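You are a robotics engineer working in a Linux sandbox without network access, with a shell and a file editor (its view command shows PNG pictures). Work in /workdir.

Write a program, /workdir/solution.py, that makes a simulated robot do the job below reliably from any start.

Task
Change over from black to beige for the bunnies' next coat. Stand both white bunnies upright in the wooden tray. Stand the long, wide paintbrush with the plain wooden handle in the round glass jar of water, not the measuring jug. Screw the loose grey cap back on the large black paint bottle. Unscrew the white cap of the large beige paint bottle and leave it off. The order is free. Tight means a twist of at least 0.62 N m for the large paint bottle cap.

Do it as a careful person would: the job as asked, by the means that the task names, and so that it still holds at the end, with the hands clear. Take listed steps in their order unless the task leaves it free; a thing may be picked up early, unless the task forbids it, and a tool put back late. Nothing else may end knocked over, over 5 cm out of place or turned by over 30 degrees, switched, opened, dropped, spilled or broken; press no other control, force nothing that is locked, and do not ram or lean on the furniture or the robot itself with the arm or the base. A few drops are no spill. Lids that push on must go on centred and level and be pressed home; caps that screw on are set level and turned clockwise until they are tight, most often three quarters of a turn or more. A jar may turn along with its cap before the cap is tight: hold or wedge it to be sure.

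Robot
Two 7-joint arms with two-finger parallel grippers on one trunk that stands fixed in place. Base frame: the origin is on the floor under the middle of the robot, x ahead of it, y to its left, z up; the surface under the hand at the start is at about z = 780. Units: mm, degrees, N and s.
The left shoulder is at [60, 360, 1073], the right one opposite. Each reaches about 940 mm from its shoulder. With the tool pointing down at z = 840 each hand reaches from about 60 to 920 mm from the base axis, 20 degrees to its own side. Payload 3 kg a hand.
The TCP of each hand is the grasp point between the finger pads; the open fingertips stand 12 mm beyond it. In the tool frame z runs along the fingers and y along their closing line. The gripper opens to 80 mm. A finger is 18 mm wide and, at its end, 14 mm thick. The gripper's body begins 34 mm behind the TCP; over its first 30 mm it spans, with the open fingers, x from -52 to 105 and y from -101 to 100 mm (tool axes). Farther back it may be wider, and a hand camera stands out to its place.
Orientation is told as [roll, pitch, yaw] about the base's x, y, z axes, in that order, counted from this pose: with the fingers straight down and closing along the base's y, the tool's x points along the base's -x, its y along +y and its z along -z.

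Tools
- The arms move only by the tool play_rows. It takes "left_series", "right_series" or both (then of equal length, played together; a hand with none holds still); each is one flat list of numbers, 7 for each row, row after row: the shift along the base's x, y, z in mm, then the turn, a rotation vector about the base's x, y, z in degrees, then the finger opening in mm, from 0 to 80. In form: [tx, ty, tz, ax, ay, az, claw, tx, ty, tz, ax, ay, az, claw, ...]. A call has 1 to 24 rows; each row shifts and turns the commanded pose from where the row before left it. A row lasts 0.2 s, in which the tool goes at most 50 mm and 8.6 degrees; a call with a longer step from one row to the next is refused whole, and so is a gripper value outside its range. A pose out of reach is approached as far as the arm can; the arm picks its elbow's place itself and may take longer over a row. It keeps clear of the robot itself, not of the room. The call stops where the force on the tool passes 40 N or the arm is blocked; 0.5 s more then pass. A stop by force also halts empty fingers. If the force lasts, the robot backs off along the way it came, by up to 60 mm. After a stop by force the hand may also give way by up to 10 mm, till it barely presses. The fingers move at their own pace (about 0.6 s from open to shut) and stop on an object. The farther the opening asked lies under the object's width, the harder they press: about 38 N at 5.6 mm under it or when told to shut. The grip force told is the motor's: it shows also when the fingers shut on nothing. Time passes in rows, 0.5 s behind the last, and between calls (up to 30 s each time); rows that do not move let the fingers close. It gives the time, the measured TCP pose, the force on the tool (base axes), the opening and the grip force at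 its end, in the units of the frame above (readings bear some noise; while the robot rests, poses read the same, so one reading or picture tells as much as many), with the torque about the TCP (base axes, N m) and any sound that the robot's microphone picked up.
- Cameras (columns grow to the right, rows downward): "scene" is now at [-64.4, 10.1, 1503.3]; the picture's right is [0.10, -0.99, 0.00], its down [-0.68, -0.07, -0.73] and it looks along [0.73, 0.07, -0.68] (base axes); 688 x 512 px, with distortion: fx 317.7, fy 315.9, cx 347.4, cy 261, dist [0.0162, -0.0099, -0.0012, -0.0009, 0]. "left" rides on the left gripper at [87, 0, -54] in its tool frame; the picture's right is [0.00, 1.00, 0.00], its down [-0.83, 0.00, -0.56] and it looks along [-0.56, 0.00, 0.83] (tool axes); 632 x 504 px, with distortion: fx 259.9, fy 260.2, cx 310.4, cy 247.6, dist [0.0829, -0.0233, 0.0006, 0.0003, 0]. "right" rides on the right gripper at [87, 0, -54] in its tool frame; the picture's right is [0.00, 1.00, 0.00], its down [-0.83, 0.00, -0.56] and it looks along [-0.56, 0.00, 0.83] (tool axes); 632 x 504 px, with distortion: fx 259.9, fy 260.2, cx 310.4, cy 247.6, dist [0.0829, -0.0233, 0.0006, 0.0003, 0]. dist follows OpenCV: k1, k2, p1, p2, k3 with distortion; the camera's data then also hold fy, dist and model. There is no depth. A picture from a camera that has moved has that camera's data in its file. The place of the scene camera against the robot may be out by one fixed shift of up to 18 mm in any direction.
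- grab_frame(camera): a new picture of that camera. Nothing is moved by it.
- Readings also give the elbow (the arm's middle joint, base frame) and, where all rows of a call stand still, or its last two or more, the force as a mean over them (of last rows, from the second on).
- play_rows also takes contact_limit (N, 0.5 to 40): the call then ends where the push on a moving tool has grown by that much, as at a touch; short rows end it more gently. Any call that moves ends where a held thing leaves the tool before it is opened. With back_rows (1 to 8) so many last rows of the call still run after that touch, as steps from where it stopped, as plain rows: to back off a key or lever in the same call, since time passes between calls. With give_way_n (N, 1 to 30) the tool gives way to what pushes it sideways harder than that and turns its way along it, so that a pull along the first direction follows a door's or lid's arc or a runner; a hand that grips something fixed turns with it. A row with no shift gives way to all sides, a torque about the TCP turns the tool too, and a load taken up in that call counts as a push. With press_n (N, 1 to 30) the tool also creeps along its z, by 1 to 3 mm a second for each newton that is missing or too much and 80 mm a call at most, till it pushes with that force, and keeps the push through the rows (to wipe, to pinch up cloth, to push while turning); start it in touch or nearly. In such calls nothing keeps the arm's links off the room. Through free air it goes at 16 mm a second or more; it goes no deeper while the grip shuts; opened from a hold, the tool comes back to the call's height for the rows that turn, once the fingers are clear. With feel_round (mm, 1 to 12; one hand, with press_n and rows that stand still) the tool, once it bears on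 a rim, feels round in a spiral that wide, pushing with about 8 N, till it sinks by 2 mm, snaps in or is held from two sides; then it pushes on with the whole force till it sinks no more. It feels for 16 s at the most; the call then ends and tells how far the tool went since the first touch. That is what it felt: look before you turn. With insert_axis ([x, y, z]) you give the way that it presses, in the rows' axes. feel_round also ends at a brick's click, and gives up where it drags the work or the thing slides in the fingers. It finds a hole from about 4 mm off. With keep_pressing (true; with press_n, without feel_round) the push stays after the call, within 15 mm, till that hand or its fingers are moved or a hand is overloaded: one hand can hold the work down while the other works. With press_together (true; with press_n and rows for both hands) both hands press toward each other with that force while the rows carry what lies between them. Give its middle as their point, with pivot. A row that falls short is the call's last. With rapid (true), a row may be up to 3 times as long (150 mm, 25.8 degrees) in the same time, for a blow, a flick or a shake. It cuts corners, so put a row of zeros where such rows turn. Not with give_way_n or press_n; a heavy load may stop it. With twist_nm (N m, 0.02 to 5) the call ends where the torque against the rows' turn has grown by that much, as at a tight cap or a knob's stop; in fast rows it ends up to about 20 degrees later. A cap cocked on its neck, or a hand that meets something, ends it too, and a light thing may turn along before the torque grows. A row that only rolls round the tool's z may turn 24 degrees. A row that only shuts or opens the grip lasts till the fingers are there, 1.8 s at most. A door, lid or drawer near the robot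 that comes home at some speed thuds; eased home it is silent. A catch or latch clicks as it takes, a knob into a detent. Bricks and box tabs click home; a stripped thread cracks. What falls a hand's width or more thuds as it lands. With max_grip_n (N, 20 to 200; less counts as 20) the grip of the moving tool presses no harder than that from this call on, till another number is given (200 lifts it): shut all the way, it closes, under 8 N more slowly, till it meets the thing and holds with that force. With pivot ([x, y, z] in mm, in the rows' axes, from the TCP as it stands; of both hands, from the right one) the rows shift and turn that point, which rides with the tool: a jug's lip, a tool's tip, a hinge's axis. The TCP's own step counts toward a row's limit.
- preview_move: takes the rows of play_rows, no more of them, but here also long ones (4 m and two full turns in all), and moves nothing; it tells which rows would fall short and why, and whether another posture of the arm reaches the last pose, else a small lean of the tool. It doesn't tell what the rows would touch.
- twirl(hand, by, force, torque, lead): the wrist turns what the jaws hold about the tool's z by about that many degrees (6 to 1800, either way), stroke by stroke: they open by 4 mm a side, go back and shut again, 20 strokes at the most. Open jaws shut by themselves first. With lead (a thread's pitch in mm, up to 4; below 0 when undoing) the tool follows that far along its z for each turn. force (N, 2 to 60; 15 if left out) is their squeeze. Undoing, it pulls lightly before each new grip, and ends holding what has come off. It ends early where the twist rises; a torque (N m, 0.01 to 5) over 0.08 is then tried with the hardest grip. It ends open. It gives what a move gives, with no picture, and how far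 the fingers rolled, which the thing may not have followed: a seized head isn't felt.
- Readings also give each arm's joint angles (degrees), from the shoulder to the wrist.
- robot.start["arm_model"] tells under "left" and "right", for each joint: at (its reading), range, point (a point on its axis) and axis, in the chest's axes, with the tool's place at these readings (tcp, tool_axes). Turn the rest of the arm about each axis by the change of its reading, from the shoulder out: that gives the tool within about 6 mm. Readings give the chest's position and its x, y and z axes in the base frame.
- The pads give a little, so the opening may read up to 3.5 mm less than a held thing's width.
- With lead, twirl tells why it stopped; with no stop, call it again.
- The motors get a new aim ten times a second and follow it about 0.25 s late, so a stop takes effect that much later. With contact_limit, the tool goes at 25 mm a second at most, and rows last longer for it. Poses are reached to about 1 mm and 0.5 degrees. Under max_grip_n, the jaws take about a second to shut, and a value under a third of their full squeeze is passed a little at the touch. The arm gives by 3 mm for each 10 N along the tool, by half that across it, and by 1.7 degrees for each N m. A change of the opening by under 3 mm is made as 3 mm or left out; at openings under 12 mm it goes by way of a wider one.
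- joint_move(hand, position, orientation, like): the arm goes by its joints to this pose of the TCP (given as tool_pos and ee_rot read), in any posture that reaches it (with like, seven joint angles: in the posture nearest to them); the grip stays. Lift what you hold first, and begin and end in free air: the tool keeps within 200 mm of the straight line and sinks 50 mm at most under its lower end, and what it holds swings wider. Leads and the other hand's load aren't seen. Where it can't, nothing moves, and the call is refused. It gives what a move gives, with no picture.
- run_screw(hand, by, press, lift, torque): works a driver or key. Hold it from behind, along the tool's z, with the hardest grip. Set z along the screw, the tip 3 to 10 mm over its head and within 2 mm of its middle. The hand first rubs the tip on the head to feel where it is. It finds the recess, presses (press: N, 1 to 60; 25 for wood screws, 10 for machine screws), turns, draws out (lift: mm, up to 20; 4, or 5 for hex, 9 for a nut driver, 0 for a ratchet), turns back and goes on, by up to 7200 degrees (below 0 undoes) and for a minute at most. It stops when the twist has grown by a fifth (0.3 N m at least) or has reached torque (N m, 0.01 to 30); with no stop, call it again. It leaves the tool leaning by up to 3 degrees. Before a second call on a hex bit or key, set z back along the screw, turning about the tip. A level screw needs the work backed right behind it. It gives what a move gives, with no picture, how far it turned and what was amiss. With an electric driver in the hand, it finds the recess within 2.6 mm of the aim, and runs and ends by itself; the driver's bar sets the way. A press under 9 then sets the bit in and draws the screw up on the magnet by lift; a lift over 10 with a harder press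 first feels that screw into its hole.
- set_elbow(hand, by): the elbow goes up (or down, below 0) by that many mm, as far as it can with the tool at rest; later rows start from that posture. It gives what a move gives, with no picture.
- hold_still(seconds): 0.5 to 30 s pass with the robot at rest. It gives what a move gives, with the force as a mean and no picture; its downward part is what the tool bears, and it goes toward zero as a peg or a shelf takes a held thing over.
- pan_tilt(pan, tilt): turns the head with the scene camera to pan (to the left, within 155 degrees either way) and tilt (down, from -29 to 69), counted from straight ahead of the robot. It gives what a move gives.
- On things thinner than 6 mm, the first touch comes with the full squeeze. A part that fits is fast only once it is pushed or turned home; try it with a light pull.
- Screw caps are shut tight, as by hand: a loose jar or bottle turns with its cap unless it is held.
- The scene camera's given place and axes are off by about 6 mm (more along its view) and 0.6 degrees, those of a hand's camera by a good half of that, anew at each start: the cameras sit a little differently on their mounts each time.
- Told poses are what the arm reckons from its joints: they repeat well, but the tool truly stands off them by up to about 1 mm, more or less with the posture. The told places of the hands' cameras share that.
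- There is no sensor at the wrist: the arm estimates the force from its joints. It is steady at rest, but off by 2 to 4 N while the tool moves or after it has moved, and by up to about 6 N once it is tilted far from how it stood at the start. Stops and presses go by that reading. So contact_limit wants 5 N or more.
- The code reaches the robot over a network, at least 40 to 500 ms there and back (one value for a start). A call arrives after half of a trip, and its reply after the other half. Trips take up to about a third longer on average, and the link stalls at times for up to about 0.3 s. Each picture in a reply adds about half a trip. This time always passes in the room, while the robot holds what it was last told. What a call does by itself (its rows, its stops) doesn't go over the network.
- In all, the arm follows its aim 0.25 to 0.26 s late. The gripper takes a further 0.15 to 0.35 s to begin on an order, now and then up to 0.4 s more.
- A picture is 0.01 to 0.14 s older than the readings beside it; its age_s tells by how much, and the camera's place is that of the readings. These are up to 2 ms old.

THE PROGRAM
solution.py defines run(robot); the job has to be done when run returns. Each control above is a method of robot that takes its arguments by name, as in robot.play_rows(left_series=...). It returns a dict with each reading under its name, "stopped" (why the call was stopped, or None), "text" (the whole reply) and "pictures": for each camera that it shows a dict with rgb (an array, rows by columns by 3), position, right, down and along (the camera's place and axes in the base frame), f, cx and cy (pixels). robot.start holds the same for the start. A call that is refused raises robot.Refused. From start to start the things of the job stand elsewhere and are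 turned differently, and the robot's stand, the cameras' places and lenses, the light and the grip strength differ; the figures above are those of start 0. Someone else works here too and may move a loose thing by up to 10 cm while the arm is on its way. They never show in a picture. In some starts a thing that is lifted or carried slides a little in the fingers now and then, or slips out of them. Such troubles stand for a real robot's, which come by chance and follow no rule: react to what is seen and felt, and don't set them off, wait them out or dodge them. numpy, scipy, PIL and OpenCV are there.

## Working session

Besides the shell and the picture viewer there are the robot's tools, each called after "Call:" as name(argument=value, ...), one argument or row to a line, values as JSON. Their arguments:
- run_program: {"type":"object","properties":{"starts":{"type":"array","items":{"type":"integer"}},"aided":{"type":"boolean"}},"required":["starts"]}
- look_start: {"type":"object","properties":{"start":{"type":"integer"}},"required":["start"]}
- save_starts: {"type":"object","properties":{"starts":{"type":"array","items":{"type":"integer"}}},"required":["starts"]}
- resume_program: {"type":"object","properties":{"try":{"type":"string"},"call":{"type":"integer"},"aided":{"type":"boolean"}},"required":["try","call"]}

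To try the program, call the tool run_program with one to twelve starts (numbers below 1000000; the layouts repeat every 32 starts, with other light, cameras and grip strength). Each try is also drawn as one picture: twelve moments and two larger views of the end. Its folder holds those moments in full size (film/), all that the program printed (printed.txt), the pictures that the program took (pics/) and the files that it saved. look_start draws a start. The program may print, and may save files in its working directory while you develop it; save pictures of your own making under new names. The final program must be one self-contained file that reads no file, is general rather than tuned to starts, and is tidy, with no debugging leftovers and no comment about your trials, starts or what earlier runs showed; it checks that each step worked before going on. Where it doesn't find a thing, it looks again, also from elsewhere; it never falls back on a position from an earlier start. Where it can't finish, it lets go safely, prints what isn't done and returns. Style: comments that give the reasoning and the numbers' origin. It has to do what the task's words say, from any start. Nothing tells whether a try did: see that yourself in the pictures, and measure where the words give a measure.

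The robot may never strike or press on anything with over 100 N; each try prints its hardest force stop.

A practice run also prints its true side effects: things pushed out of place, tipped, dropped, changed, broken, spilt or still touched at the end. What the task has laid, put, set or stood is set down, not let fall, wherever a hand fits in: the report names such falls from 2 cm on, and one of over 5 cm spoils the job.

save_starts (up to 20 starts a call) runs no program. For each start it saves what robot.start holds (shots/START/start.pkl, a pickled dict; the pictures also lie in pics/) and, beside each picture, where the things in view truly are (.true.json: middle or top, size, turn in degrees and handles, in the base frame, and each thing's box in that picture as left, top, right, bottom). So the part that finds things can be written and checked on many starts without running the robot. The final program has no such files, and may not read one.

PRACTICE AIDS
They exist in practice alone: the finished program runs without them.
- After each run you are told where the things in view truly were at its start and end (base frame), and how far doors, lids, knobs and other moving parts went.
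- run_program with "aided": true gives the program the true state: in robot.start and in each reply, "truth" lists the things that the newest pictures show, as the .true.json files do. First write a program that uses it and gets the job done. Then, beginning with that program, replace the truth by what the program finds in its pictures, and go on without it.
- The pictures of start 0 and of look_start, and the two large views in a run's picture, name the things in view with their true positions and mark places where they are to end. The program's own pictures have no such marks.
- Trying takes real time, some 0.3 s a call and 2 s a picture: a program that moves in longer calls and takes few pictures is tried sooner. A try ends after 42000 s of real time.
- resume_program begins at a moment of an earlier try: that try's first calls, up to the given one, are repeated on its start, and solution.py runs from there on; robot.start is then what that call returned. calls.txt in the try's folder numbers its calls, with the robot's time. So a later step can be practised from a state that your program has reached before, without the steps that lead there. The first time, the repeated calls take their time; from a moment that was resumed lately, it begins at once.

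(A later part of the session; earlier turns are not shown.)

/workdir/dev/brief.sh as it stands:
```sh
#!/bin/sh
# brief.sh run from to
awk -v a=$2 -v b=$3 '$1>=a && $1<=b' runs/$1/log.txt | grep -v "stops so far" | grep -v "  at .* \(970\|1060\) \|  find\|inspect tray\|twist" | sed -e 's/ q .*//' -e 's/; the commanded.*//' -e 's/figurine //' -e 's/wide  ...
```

Call:
run_program(
  starts=[188,189,190,191,193],
  aided=true,
)

```text
start 188: the program ran to its end; ended at 1511 s after 496 calls; force stops 0; side effects: bunny tipped; picture: runs/039_start188/film.png
truly, at the start (base frame, mm): bunny figurine middle [709.0, 56.0, 810.0], turned 81.0 degrees; wooden tray top [325.0, 307.0, 785.0], turned -86.0 degrees; bunny figurine middle [584.0, 205.0, 810.0], turned 2.0 degrees; wide flat paintbrush middle [535.0, -256.0, 785.0], turned 82.0 degrees; rinse jar middle [260.0, -130.0, 828.0], turned -148.0 degrees; large paint bottle middle [577.0, -48.0, 851.0], turned -113.0 degrees; large paint bottle middle [353.0, 99.0, 851.0], turned -37.0 degrees; large paint bottle cap middle [420.0, -150.0, 792.0], turned -90.0 degrees; paint cup middle [645.0, -195.0, 798.0], turned -90.0 degrees; lower palette sheet middle [627.0, 140.0, 780.0], its own corners [[505.0, 276.0, 783.0], [518.0, 11.0, 781.0], [742.0, 9.0, 780.0], [735.0, 289.0, 786.0]], 100% lying open; paint cup middle [625.0, -270.0, 798.0], turned -90.0 degrees; upper palette sheet middle [631.0, 133.0, 781.0], its own corners [[504.0, 270.0, 783.0], [535.0, -14.0, 787.0], [749.0, -4.0, 785.0], [734.0, 288.0, 787.0]], 100% lying open; paint cup middle [663.0, -118.0, 798.0], turned -90.0 degrees; large paint bottle cap middle [353.0, 99.0, 919.0], turned -37.0 degrees; banding wheel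 plate middle [600.0, 495.0, 820.0], turned to 0.0 degrees (shut 0.0, open 360.0); small paint bottle cap middle [810.0, -315.0, 865.0], turned -76.0 degrees
truly, at the end (base frame, mm): bunny figurine middle [323.0, 366.0, 815.0], turned -7.0 degrees; wooden tray top [329.0, 308.0, 785.0], turned -85.0 degrees; bunny figurine middle [373.0, 574.0, 792.0], turned -116.0 degrees; wide flat paintbrush middle [535.0, -256.0, 785.0], turned 82.0 degrees; rinse jar middle [260.0, -130.0, 828.0], turned -148.0 degrees; large paint bottle middle [577.0, -48.0, 851.0], turned -113.0 degrees; large paint bottle middle [353.0, 99.0, 851.0], turned -37.0 degrees; banding wheel plate middle [600.0, 495.0, 820.0], turned to 0.0 degrees (shut 0.0, open 360.0); banding wheel middle [600.0, 495.0, 797.0], turned -90.0 degrees; wooden tray middle [329.0, 308.0, 791.0], turned -85.0 degrees; cleaning rag middle [583.0, -587.0, 781.0], its own corners [[491.0, -508.0, 781.0], [503.0, -675.0, 781.0], [670.0, -664.0, 783.0], [658.0, -498.0, 781.0]], 100% lying open; fine paintbrush middle [753.0, -529.0, 862.0], turned 153.0 degrees; craft dryer middle [630.0, 694.0, 809.0], turned -135.0 degrees; small flat paintbrush middle [772.0, -549.0, 866.0], turned -98.0 degrees; paint cup middle [625.0, -270.0, 798.0], turned -90.0 degrees; large paint bottle cap middle [353.0, 99.0, 919.0], turned -37.0 degrees
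truly, parts that move: banding wheel plate turns from 0 (shut) to 360 (open) degrees: 0 at the start, 0 to 0 on the way, 0 at the end; craft dryer switch slides from 0 (shut) to 12 (open) mm: 0 at the start, 0 to 0 on the way, 0 at the end
inject: the first bunny was not found
While standing the bunnies in the tray: the left hand did not get to its goal: it fell short.
While standing the bunnies in the tray: the second bunny was not found.
While standing the bunnies in the tray: the right hand did not get to its goal: it fell short.
While standing the bunnies in the tray: the load slid half out of the left hand.
While standing the bunnies in the tray: the load slipped out of the left hand.
While standing the bunnies in the tray: the load slid half out of the left hand.
Not done: standing the bunnies in the tray.
time 1511 cpu 1282 pictures 147

start 189: the program ran to its end; ended at 635 s after 248 calls; force stops 0; side effects: none; picture: runs/039_start189/film.png
truly, at the start (base frame, mm): bunny figurine middle [728.0, 118.0, 810.0], turned -11.0 degrees; wooden tray top [341.0, 165.0, 785.0], turned -107.0 degrees; bunny figurine middle [558.0, 208.0, 810.0], turned 172.0 degrees; wide flat paintbrush middle [535.0, -306.0, 785.0], turned 82.0 degrees; rinse jar middle [279.0, -541.0, 828.0], turned 70.0 degrees; large paint bottle middle [577.0, -98.0, 851.0], turned -112.0 degrees; large paint bottle middle [309.0, -95.0, 851.0], turned 95.0 degrees; paint cup middle [625.0, -320.0, 798.0], turned -90.0 degrees; paint cup middle [645.0, -245.0, 798.0], turned -90.0 degrees; small paint bottle cap middle [810.0, -365.0, 865.0], turned -76.0 degrees; paint cup middle [663.0, -168.0, 798.0], turned -90.0 degrees; large paint bottle cap middle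 [420.0, -200.0, 792.0], turned -90.0 degrees; small paint bottle cap middle [818.0, -433.0, 865.0], turned -91.0 degrees; lower palette sheet middle [627.0, 91.0, 780.0], its own corners [[505.0, 227.0, 782.0], [518.0, -38.0, 781.0], [742.0, -41.0, 780.0], [735.0, 240.0, 787.0]], 100% lying open; upper palette sheet middle [631.0, 84.0, 781.0], its own corners [[505.0, 221.0, 783.0], [535.0, -63.0, 787.0], [748.0, -54.0, 786.0], [734.0, 238.0, 787.0]], 100% lying open; wooden stir stick middle [725.0, -400.0, 781.0], turned -86.0 degrees
truly, at the end (base frame, mm): bunny figurine middle [359.0, 220.0, 815.0], turned 147.0 degrees; wooden tray top [342.0, 164.0, 785.0], turned -107.0 degrees; bunny figurine middle [330.0, 111.0, 815.0], turned -8.0 degrees; wide flat paintbrush middle [535.0, -306.0, 785.0], turned 82.0 degrees; rinse jar middle [279.0, -541.0, 828.0], turned 70.0 degrees; large paint bottle middle [577.0, -98.0, 851.0], turned -112.0 degrees; large paint bottle middle [309.0, -95.0, 851.0], turned 95.0 degrees; banding wheel plate middle [600.0, 445.0, 820.0], turned to 0.0 degrees (shut 0.0, open 360.0); banding wheel middle [600.0, 445.0, 797.0], turned -90.0 degrees; cleaning rag middle [583.0, -637.0, 781.0], its own corners [[491.0, -558.0, 781.0], [503.0, -725.0, 781.0], [670.0, -714.0, 783.0], [658.0, -547.0, 781.0]], 100% lying open; craft dryer middle [630.0, 644.0, 809.0], turned -135.0 degrees; craft dryer switch middle [670.0, 661.0, 829.0], slid to 0.0 (shut 0.0, open 12.0); paint cup middle [625.0, -320.0, 798.0], turned -90.0 degrees; fine paintbrush middle [753.0, -579.0, 862.0], turned 153.0 degrees; large paint bottle cap middle [420.0, -200.0, 792.0], turned -90.0 degrees; small flat paintbrush middle [772.0, -599.0, 866.0], turned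 -98.0 degrees
truly, parts that move: banding wheel plate turns from 0 (shut) to 360 (open) degrees: 0 at the start, 0 to 0 on the way, 0 at the end; craft dryer switch slides from 0 (shut) to 12 (open) mm: 0 at the start, 0 to 0 on the way, 0 at the end
inject: the left hand did not get to its goal: stopped in row 13 (left hand): the force on the tool changed by as much as was asked; the commanded pose now lies on the row's line, as far along as the tool got
All done.
time 635 cpu 82 pictures 60

start 190: the program ran to its end; ended at 1418 s after 518 calls; force stops 0; side effects: beige paint tipped; beige paint was pushed out of place; picture: runs/039_start190/film.png
truly, at the start (base frame, mm): bunny figurine middle [721.0, 179.0, 810.0], turned -61.0 degrees; wooden tray top [440.0, 445.0, 785.0], turned 125.0 degrees; bunny figurine middle [801.0, 220.0, 810.0], turned -17.0 degrees; wide flat paintbrush middle [635.0, -206.0, 785.0], turned 82.0 degrees; rinse jar middle [501.0, -198.0, 828.0], turned 85.0 degrees; large paint bottle middle [677.0, 2.0, 851.0], turned -113.0 degrees; large paint bottle middle [571.0, 127.0, 851.0], turned -21.0 degrees; large paint bottle cap middle [571.0, 127.0, 919.0], turned -21.0 degrees; paint cup middle [725.0, -220.0, 798.0], turned -90.0 degrees; paint cup middle [745.0, -145.0, 798.0], turned -90.0 degrees; large paint bottle cap middle [520.0, -100.0, 792.0], turned -90.0 degrees; small paint bottle cap middle [910.0, -265.0, 865.0], turned -76.0 degrees; paint cup middle [763.0, -68.0, 798.0], turned -90.0 degrees; wooden stir stick middle [825.0, -300.0, 781.0], turned -86.0 degrees; small paint bottle cap middle [918.0, -333.0, 865.0], turned -91.0 degrees; wooden stir stick middle [847.0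, -312.0, 781.0], turned -93.0 degrees
truly, at the end (base frame, mm): bunny figurine middle [474.0, 394.0, 815.0], turned 176.0 degrees; wooden tray top [440.0, 442.0, 785.0], turned 124.0 degrees; bunny figurine middle [408.0, 492.0, 815.0], turned 24.0 degrees; wide flat paintbrush middle [635.0, -206.0, 785.0], turned 82.0 degrees; rinse jar middle [501.0, -198.0, 828.0], turned 85.0 degrees; large paint bottle middle [677.0, 2.0, 851.0], turned -113.0 degrees; large paint bottle middle [485.0, 110.0, 805.0], turned -78.0 degrees; wooden tray middle [440.0, 442.0, 791.0], turned 124.0 degrees; banding wheel plate middle [700.0, 545.0, 820.0], turned to 0.0 degrees (shut 0.0, open 360.0); cleaning rag middle [683.0, -537.0, 781.0], its own corners [[591.0, -458.0, 781.0], [603.0, -625.0, 781.0], [770.0, -614.0, 783.0], [758.0, -448.0, 781.0]], 100% lying open; banding wheel middle [700.0, 545.0, 797.0], turned -90.0 degrees
truly, parts that move: banding wheel plate turns from 0 (shut) to 360 (open) degrees: 0 at the start, 0 to 0 on the way, 0 at the end; craft dryer switch slides from 0 (shut) to 12 (open) mm: 0 at the start, 0 to 0 on the way, 0 at the end
While standing the bunnies in the tray: the right hand did not get to its goal: it fell short.
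While standing the bunnies in the tray: there was no room to grasp the first bunny.
All done.
time 1418 cpu 913 pictures 123

start 191: the program ran to its end; ended at 1419 s after 520 calls; force stops 0; side effects: none; picture: runs/039_start191/film.png
truly, at the start (base frame, mm): bunny figurine middle [793.0, 299.0, 810.0], turned -3.0 degrees; wooden tray top [434.0, 333.0, 785.0], turned 126.0 degrees; bunny figurine middle [822.0, 149.0, 810.0], turned 69.0 degrees; wide flat paintbrush middle [635.0, -206.0, 785.0], turned 82.0 degrees; rinse jar middle [526.0, -299.0, 828.0], turned 134.0 degrees; large paint bottle middle [677.0, 2.0, 851.0], turned -113.0 degrees; large paint bottle middle [454.0, 28.0, 851.0], turned 115.0 degrees; large paint bottle cap middle [454.0, 28.0, 919.0], turned 115.0 degrees; large paint bottle cap middle [520.0, -100.0, 792.0], turned -90.0 degrees; paint cup middle [725.0, -220.0, 798.0], turned -90.0 degrees; paint cup middle [745.0, -145.0, 798.0], turned -90.0 degrees; wooden tray middle [434.0, 333.0, 791.0], turned 126.0 degrees; paint cup middle [763.0, -68.0, 798.0], turned -90.0 degrees; wooden stir stick middle [825.0, -300.0, 781.0], turned -86.0 degrees; small paint bottle cap middle [910.0, -265.0, 865.0], turned -76.0 degrees
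truly, at the end (base frame, mm): bunny figurine middle [471.0, 285.0, 815.0], turned 24.0 degrees; wooden tray top [435.0, 334.0, 785.0], turned 126.0 degrees; bunny figurine middle [398.0, 381.0, 815.0], turned 152.0 degrees; wide flat paintbrush middle [635.0, -206.0, 785.0], turned 82.0 degrees; rinse jar middle [526.0, -299.0, 828.0], turned 134.0 degrees; large paint bottle middle [677.0, 2.0, 851.0], turned -113.0 degrees; large paint bottle middle [448.0, 27.0, 851.0], turned 117.0 degrees; wooden tray middle [435.0, 334.0, 791.0], turned 126.0 degrees; banding wheel plate middle [700.0, 545.0, 820.0], turned to 0.0 degrees (shut 0.0, open 360.0); cleaning rag middle [683.0, -537.0, 781.0], its own corners [[591.0, -458.0, 781.0], [603.0, -625.0, 781.0], [770.0, -614.0, 783.0], [758.0, -448.0, 781.0]], 100% lying open; banding wheel middle [700.0, 545.0, 797.0], turned -90.0 degrees
truly, parts that move: banding wheel plate turns from 0 (shut) to 360 (open) degrees: 0 at the start, 0 to 0 on the way, 0 at the end; glue gun trigger turns from 0 (shut) to 22 (open) degrees: -0 at the start, -0 to -0 on the way, -0 at the end; glue gun switch slides from 0 (shut) to 10 (open) mm: 0 at the start, 0 to 0 on the way, 0 at the end; craft dryer switch slides from 0 (shut) to 12 (open) mm: 0 at the start, 0 to 0 on the way, 0 at the end
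While standing the bunnies in the tray: the load slid half out of the left hand.
While standing the bunnies in the tray: the load slipped out of the right hand.
All done.
time 1419 cpu 990 pictures 123

start 193: the program ran to its end; ended at 2096 s after 623 calls; force stops 2, the hardest at 42 N; side effects: bunny tipped; bunny tipped; bunny on the floor; bunny was dropped, not set down; picture: runs/039_start193/film.png
truly, at the start (base frame, mm): bunny figurine middle [656.0, 128.0, 810.0], turned -143.0 degrees; wooden tray top [386.0, 260.0, 785.0], turned -121.0 degrees; bunny figurine middle [654.0, 47.0, 810.0], turned 16.0 degrees; wide flat paintbrush middle [585.0, -356.0, 785.0], turned 82.0 degrees; rinse jar middle [333.0, -252.0, 828.0], turned 144.0 degrees; large paint bottle middle [627.0, -148.0, 851.0], turned -112.0 degrees; large paint bottle middle [338.0, 22.0, 851.0], turned -73.0 degrees; large paint bottle cap middle [470.0, -250.0, 792.0], turned -90.0 degrees; banding wheel plate middle [650.0, 395.0, 820.0], turned to 0.0 degrees (shut 0.0, open 360.0); large paint bottle cap middle [338.0, 22.0, 919.0], turned -73.0 degrees; paint cup middle [695.0, -295.0, 798.0], turned -90.0 degrees; paint cup middle [675.0, -370.0, 798.0], turned -90.0 degrees; paint cup middle [713.0, -218.0, 798.0], turned -90.0 degrees; banding wheel middle [650.0, 395.0, 797.0], turned -90.0 degrees; lower palette sheet middle [677.0, 40.0, 780.0], its own corners [[555.0, 176.0, 783.0], [568.0, -89.0, 781.0], [792.0, -91.0, 780.0], [785.0, 190.0, 786.0]], 100% lying open
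truly, at the end (base frame, mm): bunny figurine middle [394.0, 311.0, 798.0], turned 136.0 degrees; wooden tray top [386.0, 260.0, 785.0], turned -121.0 degrees; bunny figurine middle [497.0, -19.0, 12.0], turned 97.0 degrees; wide flat paintbrush middle [585.0, -356.0, 785.0], turned 82.0 degrees; rinse jar middle [333.0, -252.0, 828.0], turned 144.0 degrees; large paint bottle middle [627.0, -148.0, 851.0], turned -112.0 degrees; large paint bottle middle [338.0, 22.0, 851.0], turned -73.0 degrees; banding wheel plate middle [650.0, 395.0, 820.0], turned to 0.0 degrees (shut 0.0, open 360.0); wooden tray middle [386.0, 260.0, 791.0], turned -121.0 degrees; large paint bottle cap middle [470.0, -250.0, 792.0], turned -90.0 degrees; banding wheel middle [650.0, 395.0, 797.0], turned -90.0 degrees; craft dryer middle [680.0, 594.0, 809.0], turned -135.0 degrees; paint cup middle [675.0, -370.0, 798.0], turned -90.0 degrees; cleaning rag middle [633.0, -687.0, 781.0], its own corners [[541.0, -608.0, 781.0], [553.0, -775.0, 781.0], [720.0, -764.0, 783.0], [708.0, -597.0, 781.0]], 100% lying open; paint cup middle [695.0, -295.0, 798.0], turned -90.0 degrees
truly, parts that move: banding wheel plate turns from 0 (shut) to 360 (open) degrees: 0 at the start, 0 to 0 on the way, 0 at the end; craft dryer switch slides from 0 (shut) to 12 (open) mm: 0 at the start, 0 to 0 on the way, 0 at the end; glue gun trigger turns from 0 (shut) to 22 (open) degrees: -0 at the start, -0 to -0 on the way, -0 at the end; kitchen scale tare button slides from 0 (shut) to 2 (open) mm: -0 at the start, -0 to -0 on the way, -0 at the end
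inject: the second bunny was not found
While standing the bunnies in the tray: the second bunny was not found.
While standing the bunnies in the tray: the second bunny was not found.
While standing the bunnies in the tray: the second bunny was not found.
While standing the bunnies in the tray: the second bunny was not found.
While standing the bunnies in the tray: the second bunny was not found.
While standing the bunnies in the tray: the second bunny was not found.
Not done: standing the bunnies in the tray.
time 2096 cpu 2413 pictures 204
```

```bash
cd /workdir; for s in 190; do sh dev/brief.sh 039_start$s 60 1420 | grep -v "TRUE \(rinse\|brush\|large paint bottle cap\)\|grasp -inf\|still\|lowered" | cut -c1-130 | head -110; done
```

```text
 74.9 at left 567 146 1000 0 -0 0 -80
 77.7 at left 553 135 1000 0 -0 0 -25
 80.5 at left 554 117 1000 0 -0 0 30
 80.5 inspect beige bottle BEIGE_CAPPED(571 127 780 y0 r0 c0.90 e1.13) err -0.2 0.0
 92.1 inspect first bunny BUNNY(721 180 780 y305 r0 c0.67 e0.70) err -0.2 1.0
 92.1 grasp -10 ('left', '-12 0 29', 'cost 4')
 105.0 at left 703 200 862 -10 -11 0 -43
 111.2 TRUE bunny 724 179 810 yaw -51.0 tilt 1
 111.2 grip left 25.7 F 36.4 T 0.23
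 113.2 TRUE bunny 723 180 835 yaw -51.0 tilt 1
 115.7 TRUE bunny 722 177 835 yaw -96.0 tilt 1
 119.5 TRUE bunny 722 182 835 yaw -6.0 tilt 1
 121.3 TRUE bunny 722 182 927 yaw -6.0 tilt 1
 124.7 TRUE bunny 507 388 916 yaw 7.0 tilt 56
 132.1 TRUE bunny 506 389 820 yaw 7.0 tilt 55
 132.1 at left 498 388 830 4 40 -0 10
 133.9 TRUE bunny 515 380 815 yaw 47.0 tilt 72
 135.9 TRUE bunny 537 374 797 yaw 94.0 tilt 103
 159.3 inspect first bunny BUNNY(533 374 785 y85 r2 c0.62 e0.90) err 0.0 0.0
 159.3 want 472 315 780
 163.1 grip left 0.0 F 25.4 T -0.06
 169.5 at left 533 374 898 -0 -0 0 0
 176.8 stop left 533.7 374.4 829.3 0.1 0.1 -0.0 -0.0 | stopped in row 17 (left hand): contact
 187.0 TRUE bunny 488 334 799 yaw 100.0 tilt 98
 189.0 TRUE bunny 489 337 797 yaw 101.0 tilt 103
 189.0 dragged first bunny -61 -59 -0
 221.6 inspect first bunny BUNNY(485 336 785 y91 r2 c0.63 e0.86) err -0.0 -0.8
 221.6 want 472 315 780
 225.6 grip left 0.0 F 28.4 T -0.07
 232.2 at left 508 336 893 -0 25 0 0
 243.5 TRUE bunny 478 327 799 yaw 102.0 tilt 100
 245.5 TRUE bunny 479 329 797 yaw 103.0 tilt 103
 245.5 dragged first bunny -13 -21 -0
 266.7 inspect second bunny BUNNY(800 220 780 y349 r0 c0.66 e0.71) err -0.5 0.5
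 266.7 grasp -5 ('left', '-12 0 29', 'cost 0')
 278.1 at left 789 223 864 0 -0 0 -11
 283.9 grip left 25.5 F 35.9 T 0.18
 285.9 TRUE bunny 801 220 835 yaw -17.0 tilt 0
 288.4 TRUE bunny 800 219 836 yaw -61.0 tilt 0
 292.0 TRUE bunny 800 220 835 yaw 28.0 tilt 0
 293.4 TRUE bunny 800 220 880 yaw 28.0 tilt 0
 296.1 TRUE bunny 618 230 869 yaw 22.0 tilt 55
 299.2 TRUE bunny 618 230 816 yaw 20.0 tilt 55
 299.2 at left 611 227 826 -27 48 0 30
 301.0 TRUE bunny 630 224 812 yaw 57.0 tilt 68
 303.0 TRUE bunny 652 227 792 yaw 143.0 tilt 103
 327.8 inspect second bunny BUNNY(650 223 780 y132 r2 c0.70 e0.64) err 0.5 -0.6
 327.8 want 583 170 780
 332.0 grip left 0.0 F 28.2 T -0.01
 338.0 at left 650 223 893 -0 0 0 0
 345.1 stop left 649.3 222.5 825.8 -0.3 -0.1 0.0 0.1 | stopped in row 17 (left hand): contact
 355.4 TRUE bunny 618 199 810 yaw 104.0 tilt 1
 355.4 TRUE large paint bottle 485 110 805 yaw -78.0 tilt 90
 357.4 dragged second bunny -67 -53 0
 390.9 inspect second bunny BUNNY(618 199 780 y109 r0 c0.47 e0.65) err -0.4 -0.3
 390.9 want 583 170 780
 394.9 grip left 0.0 F 27.9 T 0.0
 406.6 at left 638 210 906 -12 22 0 -150
 411.8 stop left 618.2 198.7 853.8 -12.5 21.8 0.0 -150.4 | stopped in row 6 (left hand): contact
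 418.0 TRUE bunny 598 182 815 yaw 111.0 tilt 45
 420.0 TRUE bunny 564 182 793 yaw 109.0 tilt 102
 420.0 dragged second bunny -35 -28 0
 440.6 INJECTED
 516.8 inspect first bunny BUNNY(475 328 785 y94 r2 c0.61 e0.84) err 0.0 -0.8
 529.2 inspect second bunny BUNNY(570 183 780 y115 r1 c0.55 e0.70) err 1.3 -0.4
 529.2 grasp -39 ('left', '-9 -6 40', 'cost 15')
 557.6 at left 557 170 854 -0 0 0 40
 564.0 grip left 44.3 F 35.9 T 0.22
 566.0 TRUE bunny 565 181 818 yaw 110.0 tilt 102
 567.6 TRUE bunny 565 182 818 yaw 95.0 tilt 102
 570.5 TRUE bunny 567 178 818 yaw 155.0 tilt 102
 572.4 TRUE bunny 566 178 860 yaw 155.0 tilt 102
 576.4 TRUE bunny 421 -97 859 yaw 55.0 tilt 102
 580.2 TRUE bunny 421 -97 825 yaw 55.0 tilt 102
 580.2 at left 407 -98 832 0 0 -0 -15
 585.6 TRUE bunny 422 -98 793 yaw 55.0 tilt 102
 585.6 stop left 408.1 -98.4 799.7 0.1 0.1 -0.0 -14.4 | stopped in row 24 (left hand): contact
 609.5 inspect second bunny BUNNY(425 -101 780 y61 r1 c0.57 e0.58) err -0.2 -0.8
 609.5 grasp -12 ('right', '2 -2 21', 'cost 0')
 627.2 at right 396 -77 833 -29 -41 0 144
 633.1 TRUE bunny 421 -94 793 yaw 40.0 tilt 103
 633.1 grip right 47.9 F 35.8 T 0.46
 635.1 TRUE bunny 421 -94 817 yaw 40.0 tilt 103
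 637.9 TRUE bunny 428 -92 817 yaw -5.0 tilt 103
 637.9 SLID BUNNY -3 -4 -2 1 opening 47.9 of 47.9
 642.4 TRUE bunny 416 -99 817 yaw 85.0 tilt 103
 644.5 TRUE bunny 416 -100 861 yaw 85.0 tilt 103
 648.9 TRUE bunny 431 8 879 yaw -10.0 tilt 22
 648.9 SLID BUNNY -2 -4 -2 7 opening 47.9 of 47.9
 654.6 TRUE bunny 430 8 849 yaw -10.0 tilt 22
 654.6 at right 428 2 836 37 -3 0 84
 659.3 TRUE bunny 430 8 818 yaw -11.0 tilt 22
 661.3 TRUE bunny 418 3 810 yaw -22.0 tilt 0
 667.2 TROUBLE the right hand did not get to its goal: it fell short
 671.7 TROUBLE the right hand did not get to its goal: it fell short
 755.3 inspect first bunny BUNNY(475 328 785 y94 r2 c0.56 e0.84) err 0.3 -0.5
 799.1 inspect second bunny BUNNY(418 4 780 y344 r0 c0.62 e0.56) err -0.2 1.2
 799.1 grasp -8 ('left', '-12 0 29', 'cost 4')
 846.9 at left 419 1 862 7 13 -0 -208
 853.1 grip left 25.9 F 35.6 T 0.09
 855.1 TRUE bunny 418 3 835 yaw -23.0 tilt 0
 857.1 TRUE bunny 417 3 834 yaw -52.0 tilt 0
 860.4 TRUE bunny 418 4 834 yaw 22.0 tilt 0
 861.9 TRUE bunny 418 4 879 yaw 22.0 tilt 0
 866.9 TRUE bunny 408 492 879 yaw 23.0 tilt 0
 868.5 TRUE bunny 407 492 864 yaw 24.0 tilt 0
 868.5 at left 396 486 864 -5 15 0 -162
 871.0 TRUE bunny 407 492 840 yaw 23.0 tilt 0
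 875.5 TRUE bunny 407 492 815 yaw 23.0 tilt 0
 896.5 grip left 0.0 F 27.7 T 0.01
```

```bash
cd /workdir && sh dev/brief.sh 039_start190 876 1420 | grep "TRUE bunny\|dragged\|TROUBLE\|grip\|grasp -[0-9]\|TRUE wooden" | cut -c1-100 | head -16; echo; awk '$1>=640 && $1<=700' runs/039_start190/log.txt | grep -v "TRUE\|find" | cut -c1-200; echo; grep -B4 -A3 "fell short" runs/039_start188/log.txt | grep -v find | cut -c1-200
```

```text
 896.5 grip left 0.0 F 27.7 T 0.01
 917.2 TRUE bunny 481 355 797 yaw 103.0 tilt 104
 919.2 dragged first bunny 6 34 0
 919.2 TROUBLE there was no room to grasp the first bunny
1048.0 grasp -63 ('left', '18 7 26', 'cost 12')
1094.1 TRUE bunny 480 352 798 yaw 103.0 tilt 106
1094.1 grip left 51.1 F 35.5 T 0.04
1096.1 TRUE bunny 479 352 822 yaw 103.0 tilt 106
1098.6 TRUE bunny 477 350 821 yaw 58.0 tilt 106
1101.8 TRUE bunny 480 354 823 yaw 132.0 tilt 106
1103.7 TRUE bunny 479 354 870 yaw 132.0 tilt 106
1107.2 TRUE bunny 504 623 870 yaw 100.0 tilt 106
1110.0 TRUE bunny 503 623 825 yaw 99.0 tilt 106
1115.3 TRUE bunny 504 623 793 yaw 99.0 tilt 106
1130.2 grasp -13 ('left', '2 3 20', 'cost 0')
1179.7 grip left 56.1 F 36.1 T -0.16

 648.9   SLID BUNNY -2 -4 -2 7 opening 47.9 of 47.9
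 654.6   at right 428 2 836 37 -3 0 84 q -2 36 26 130 -96 -19 33
 659.3    stop right 428.5 2.0 805.2 37.2 -3.2 0.0 83.8 | stops so far: 1 stopped in row 21 (right hand): the arm was blocked; the commanded pose is now the measured one
 659.3 lowered 0.3 -0.1 1.3
 661.3    stop right 428.5 2.0 805.2 37.2 -3.0 0.0 83.9 | stops so far: 1
 667.2 TROUBLE the right hand did not get to its goal: it fell short
 668.4   at left 400 500 1060 0 -0 0 0 q -22 -32 -0 151 -0 60 -22
 671.7 TROUBLE the right hand did not get to its goal: it fell short

 413.8   at left 351 107 970 0 -0 0 -98 q 48 -19 -8 156 -4 44 -55
 416.9   at left 334 101 970 0 -0 0 -43 q 42 -21 1 157 1 44 -1
 420.1   at left 329 83 970 0 -0 0 12 q 34 -20 13 156 6 44 53
 427.4 TROUBLE the left hand did not get to its goal: it fell short
 432.6   at left 400 500 1060 0 -0 0 0 q -22 -32 -0 151 0 60 -22
 437.4   at right 400 -500 1060 0 -0 0 0 q -28 -32 6 151 4 60 -26
--
 864.8 inspect second bunny BUNNY(381 226 785 y115 r2 c0.68 e0.42) err 1.7 -0.5
 864.8 grasp -inf None
 864.8 grasp -119 ('right', '9 7 7', 'cost 32')
 899.9   at left 400 500 1060 0 -0 0 0 q -22 -32 0 151 -0 61 -22
 911.2 TROUBLE the right hand did not get to its goal: it fell short
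 912.6   at left 400 500 1060 0 -0 0 0 q -22 -32 0 151 0 60 -22
 923.9   at right 400 -500 1060 0 -0 0 0 q -18 -32 -4 151 -2 60 -20
```

```bash
cd /workdir && sh dev/brief.sh 039_start193 240 460 | grep -v "TRUE \(rinse\|brush\|large paint bottle cap\)\|grasp -inf\|still\|lowered" | cut -c1-150 | tail -22; echo; sh dev/brief.sh 039_start188 100 400 | grep -v "TRUE \(rinse\|brush\|large paint bottle cap\)\|grasp -inf\|still\|lowered" | cut -c1-150 | grep -B8 "not found"; grep "find first" runs/039_start188/log.txt | head -5 | cut -c1-150
```

```text
 244.5 at left 416 310 893 0 25 -0 -180
 253.5 TRUE bunny 396 313 802 yaw 135.0 tilt 92
 255.6 TRUE bunny 394 311 798 yaw 136.0 tilt 102
 255.6 dragged first bunny 99 30 -0
 284.1 inspect second bunny BUNNY(653 47 780 y22 r0 c0.63 e0.71) err -1.0 0.0
 284.1 grasp -2 ('left', '-12 0 29', 'cost 0')
 294.1 at left 642 42 864 0 -0 0 22
 300.4 grip left 25.4 F 38.2 T 0.01
 302.5 TRUE bunny 654 48 834 yaw 16.0 tilt 0
 305.0 TRUE bunny 653 47 835 yaw -29.0 tilt 0
 308.8 TRUE bunny 654 48 833 yaw 61.0 tilt 0
 312.6 TRUE bunny 653 48 998 yaw 61.0 tilt 0
 319.2 TRUE bunny 244 -24 988 yaw -102.0 tilt 55
 327.1 TRUE bunny 245 -25 816 yaw -102.0 tilt 55
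 327.1 at left 245 -18 826 55 0 -0 -90
 329.1 TRUE bunny 496 -20 13 yaw 99.0 tilt 106
 401.0 TROUBLE the second bunny was not found
 412.5 INJECTED

 124.9 TRUE bunny 584 205 835 yaw -44.0 tilt 0
 128.8 TRUE bunny 583 207 835 yaw 45.0 tilt 0
 130.4 TRUE bunny 583 207 879 yaw 46.0 tilt 1
 133.6 TRUE bunny 352 248 868 yaw 19.0 tilt 55
 138.1 TRUE bunny 352 248 821 yaw 19.0 tilt 55
 138.1 at left 345 245 831 -20 34 0 30
 140.1 TRUE bunny 364 243 817 yaw 59.0 tilt 68
 142.2 TRUE bunny 383 229 806 yaw 120.0 tilt 82
 202.7 TROUBLE the first bunny was not found
  38.7   find first bunny v0+8 BUNNY(581 207 780 y10 r0 c0.63 e0.53) err -2.8 2.0 BUNNY(707 56 780 y85 r0 c0.59 e0.51) err -2.0 0.0
 102.6   find first bunny v14+3 BUNNY(583 206 780 y8 r0 c0.65 e0.66) err -1.0 1.0
 113.7   find first bunny v17+1 BUNNY(582 206 780 y10 r0 c0.74 e0.81) err -2.0 0.5 BUNNY(670 91 780 y355 r0 c0.34 e0.30) err -39.2 34.8
 157.5   find first bunny v18+3 BUNNY(367 221 785 y116 r0 c0.73 e0.41) err -16.2 -8.2 BUNNY(346 94 780 y84 r3 c0.12 e0.68) err -37.4 -139.0
 171.5   find first bunny v21+3
```

```bash
cd /workdir && grep "find .* bunny\|inspect .* bunny\|TROUBLE" runs/039_start188/log.txt | awk '$1>205 && $1<1030' | sed -e 's/err [-0-9.]* [-0-9.]* BUNNY.*//' | cut -c1-110
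```

```text
 249.4   find first bunny v30+8 BUNNY(707 56 780 y85 r0 c0.57 e0.51) 
 249.4   find second bunny v30+8 BUNNY(378 229 785 y120 r2 c0.54 e0.49) 
 299.0   find first bunny v41+3 BUNNY(708 56 780 y86 r0 c0.60 e0.73) err -1.0 0.0
 299.0 inspect first bunny BUNNY(708 56 780 y86 r0 c0.60 e0.73) err -1.0 0.0
 312.8   find second bunny v44+3 BUNNY(365 222 785 y295 r0 c0.76 e0.42) 
 312.8 inspect second bunny BUNNY(365 222 785 y295 r0 c0.76 e0.42) err -17.8 -7.5
 332.4   find first bunny v47+1 BUNNY(708 55 780 y88 r0 c0.64 e0.85) err -0.5 -1.2
 389.6   find second bunny v49+1 BUNNY(367 211 785 y155 r1 c0.77 e0.33) 
 404.9   find second bunny v50+3 BUNNY(367 221 785 y116 r0 c0.74 e0.42) 
 420.1   find second bunny v53+3 BUNNY(381 228 785 y118 r2 c0.71 e0.46) 
 427.4 TROUBLE the left hand did not get to its goal: it fell short
 473.7   find first bunny v56+8 BUNNY(319 365 785 y-4 r0 c0.63 e0.93) 
 473.7   find second bunny v56+8 BUNNY(378 228 785 y118 r2 c0.54 e0.48) 
 520.3   find first bunny v67+3 BUNNY(320 366 785 y-5 r0 c0.67 e0.84) 
 520.3   find first bunny v67+3 BUNNY(320 366 785 y-5 r0 c0.67 e0.84) 
 520.3 inspect first bunny BUNNY(320 366 785 y-5 r0 c0.67 e0.84) err -1.0 0.5
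 565.0   find second bunny v70+3 BUNNY(382 225 785 y110 r2 c0.72 e0.41) 
 565.0   find second bunny v70+3 BUNNY(378 228 785 y116 r92 c0.53 e0.68) 
 606.6   find second bunny v73+3 BUNNY(381 228 785 y118 r2 c0.73 e0.46) 
 606.6   find second bunny v73+3 BUNNY(379 228 785 y121 r92 c0.66 e0.63) 
 654.5   find second bunny v76+3 BUNNY(824 920 780 y119 r2 c0.45 e0.33) 
 654.5   find second bunny v76+3 BUNNY(712 972 780 y260 r125 c0.36 e0.37) 
 695.8   find second bunny v79+3 BUNNY(692 925 780 y285 r3 c0.32 e0.28) 
 695.8   find second bunny v79+3 BUNNY(688 921 780 y109 r12 c0.31 e0.40) 
 695.8 TROUBLE the second bunny was not found
 770.3   find first bunny v82+8 BUNNY(319 366 785 y-4 r0 c0.63 e0.85) 
 770.3   find second bunny v82+8 BUNNY(378 228 785 y116 r2 c0.47 e0.43) 
 821.5   find first bunny v93+3 BUNNY(320 366 785 y-2 r0 c0.63 e0.83) 
 821.5   find first bunny v93+3 BUNNY(320 366 785 y-2 r0 c0.63 e0.83) 
 821.5 inspect first bunny BUNNY(320 366 785 y-2 r0 c0.63 e0.83) err -0.5 0.5
 864.8   find second bunny v96+3 BUNNY(381 226 785 y115 r2 c0.68 e0.42) 
 864.8   find second bunny v96+3 BUNNY(380 227 780 y108 r79 c0.55 e0.70) 
 864.8 inspect second bunny BUNNY(381 226 785 y115 r2 c0.68 e0.42) err 1.7 -0.5
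 911.2 TROUBLE the right hand did not get to its goal: it fell short
 959.3   find first bunny v99+8 BUNNY(319 366 785 y-4 r0 c0.66 e0.85) 
 959.3   find second bunny v99+8 BUNNY(378 228 785 y118 r2 c0.53 e0.49) 
1012.2   find first bunny v110+3 BUNNY(320 365 785 y-5 r0 c0.63 e0.83) 
1012.2   find first bunny v110+3 BUNNY(320 365 785 y-5 r0 c0.63 e0.83) 
1012.2 inspect first bunny BUNNY(320 365 785 y-5 r0 c0.63 e0.83) err -0.8 0.2
```

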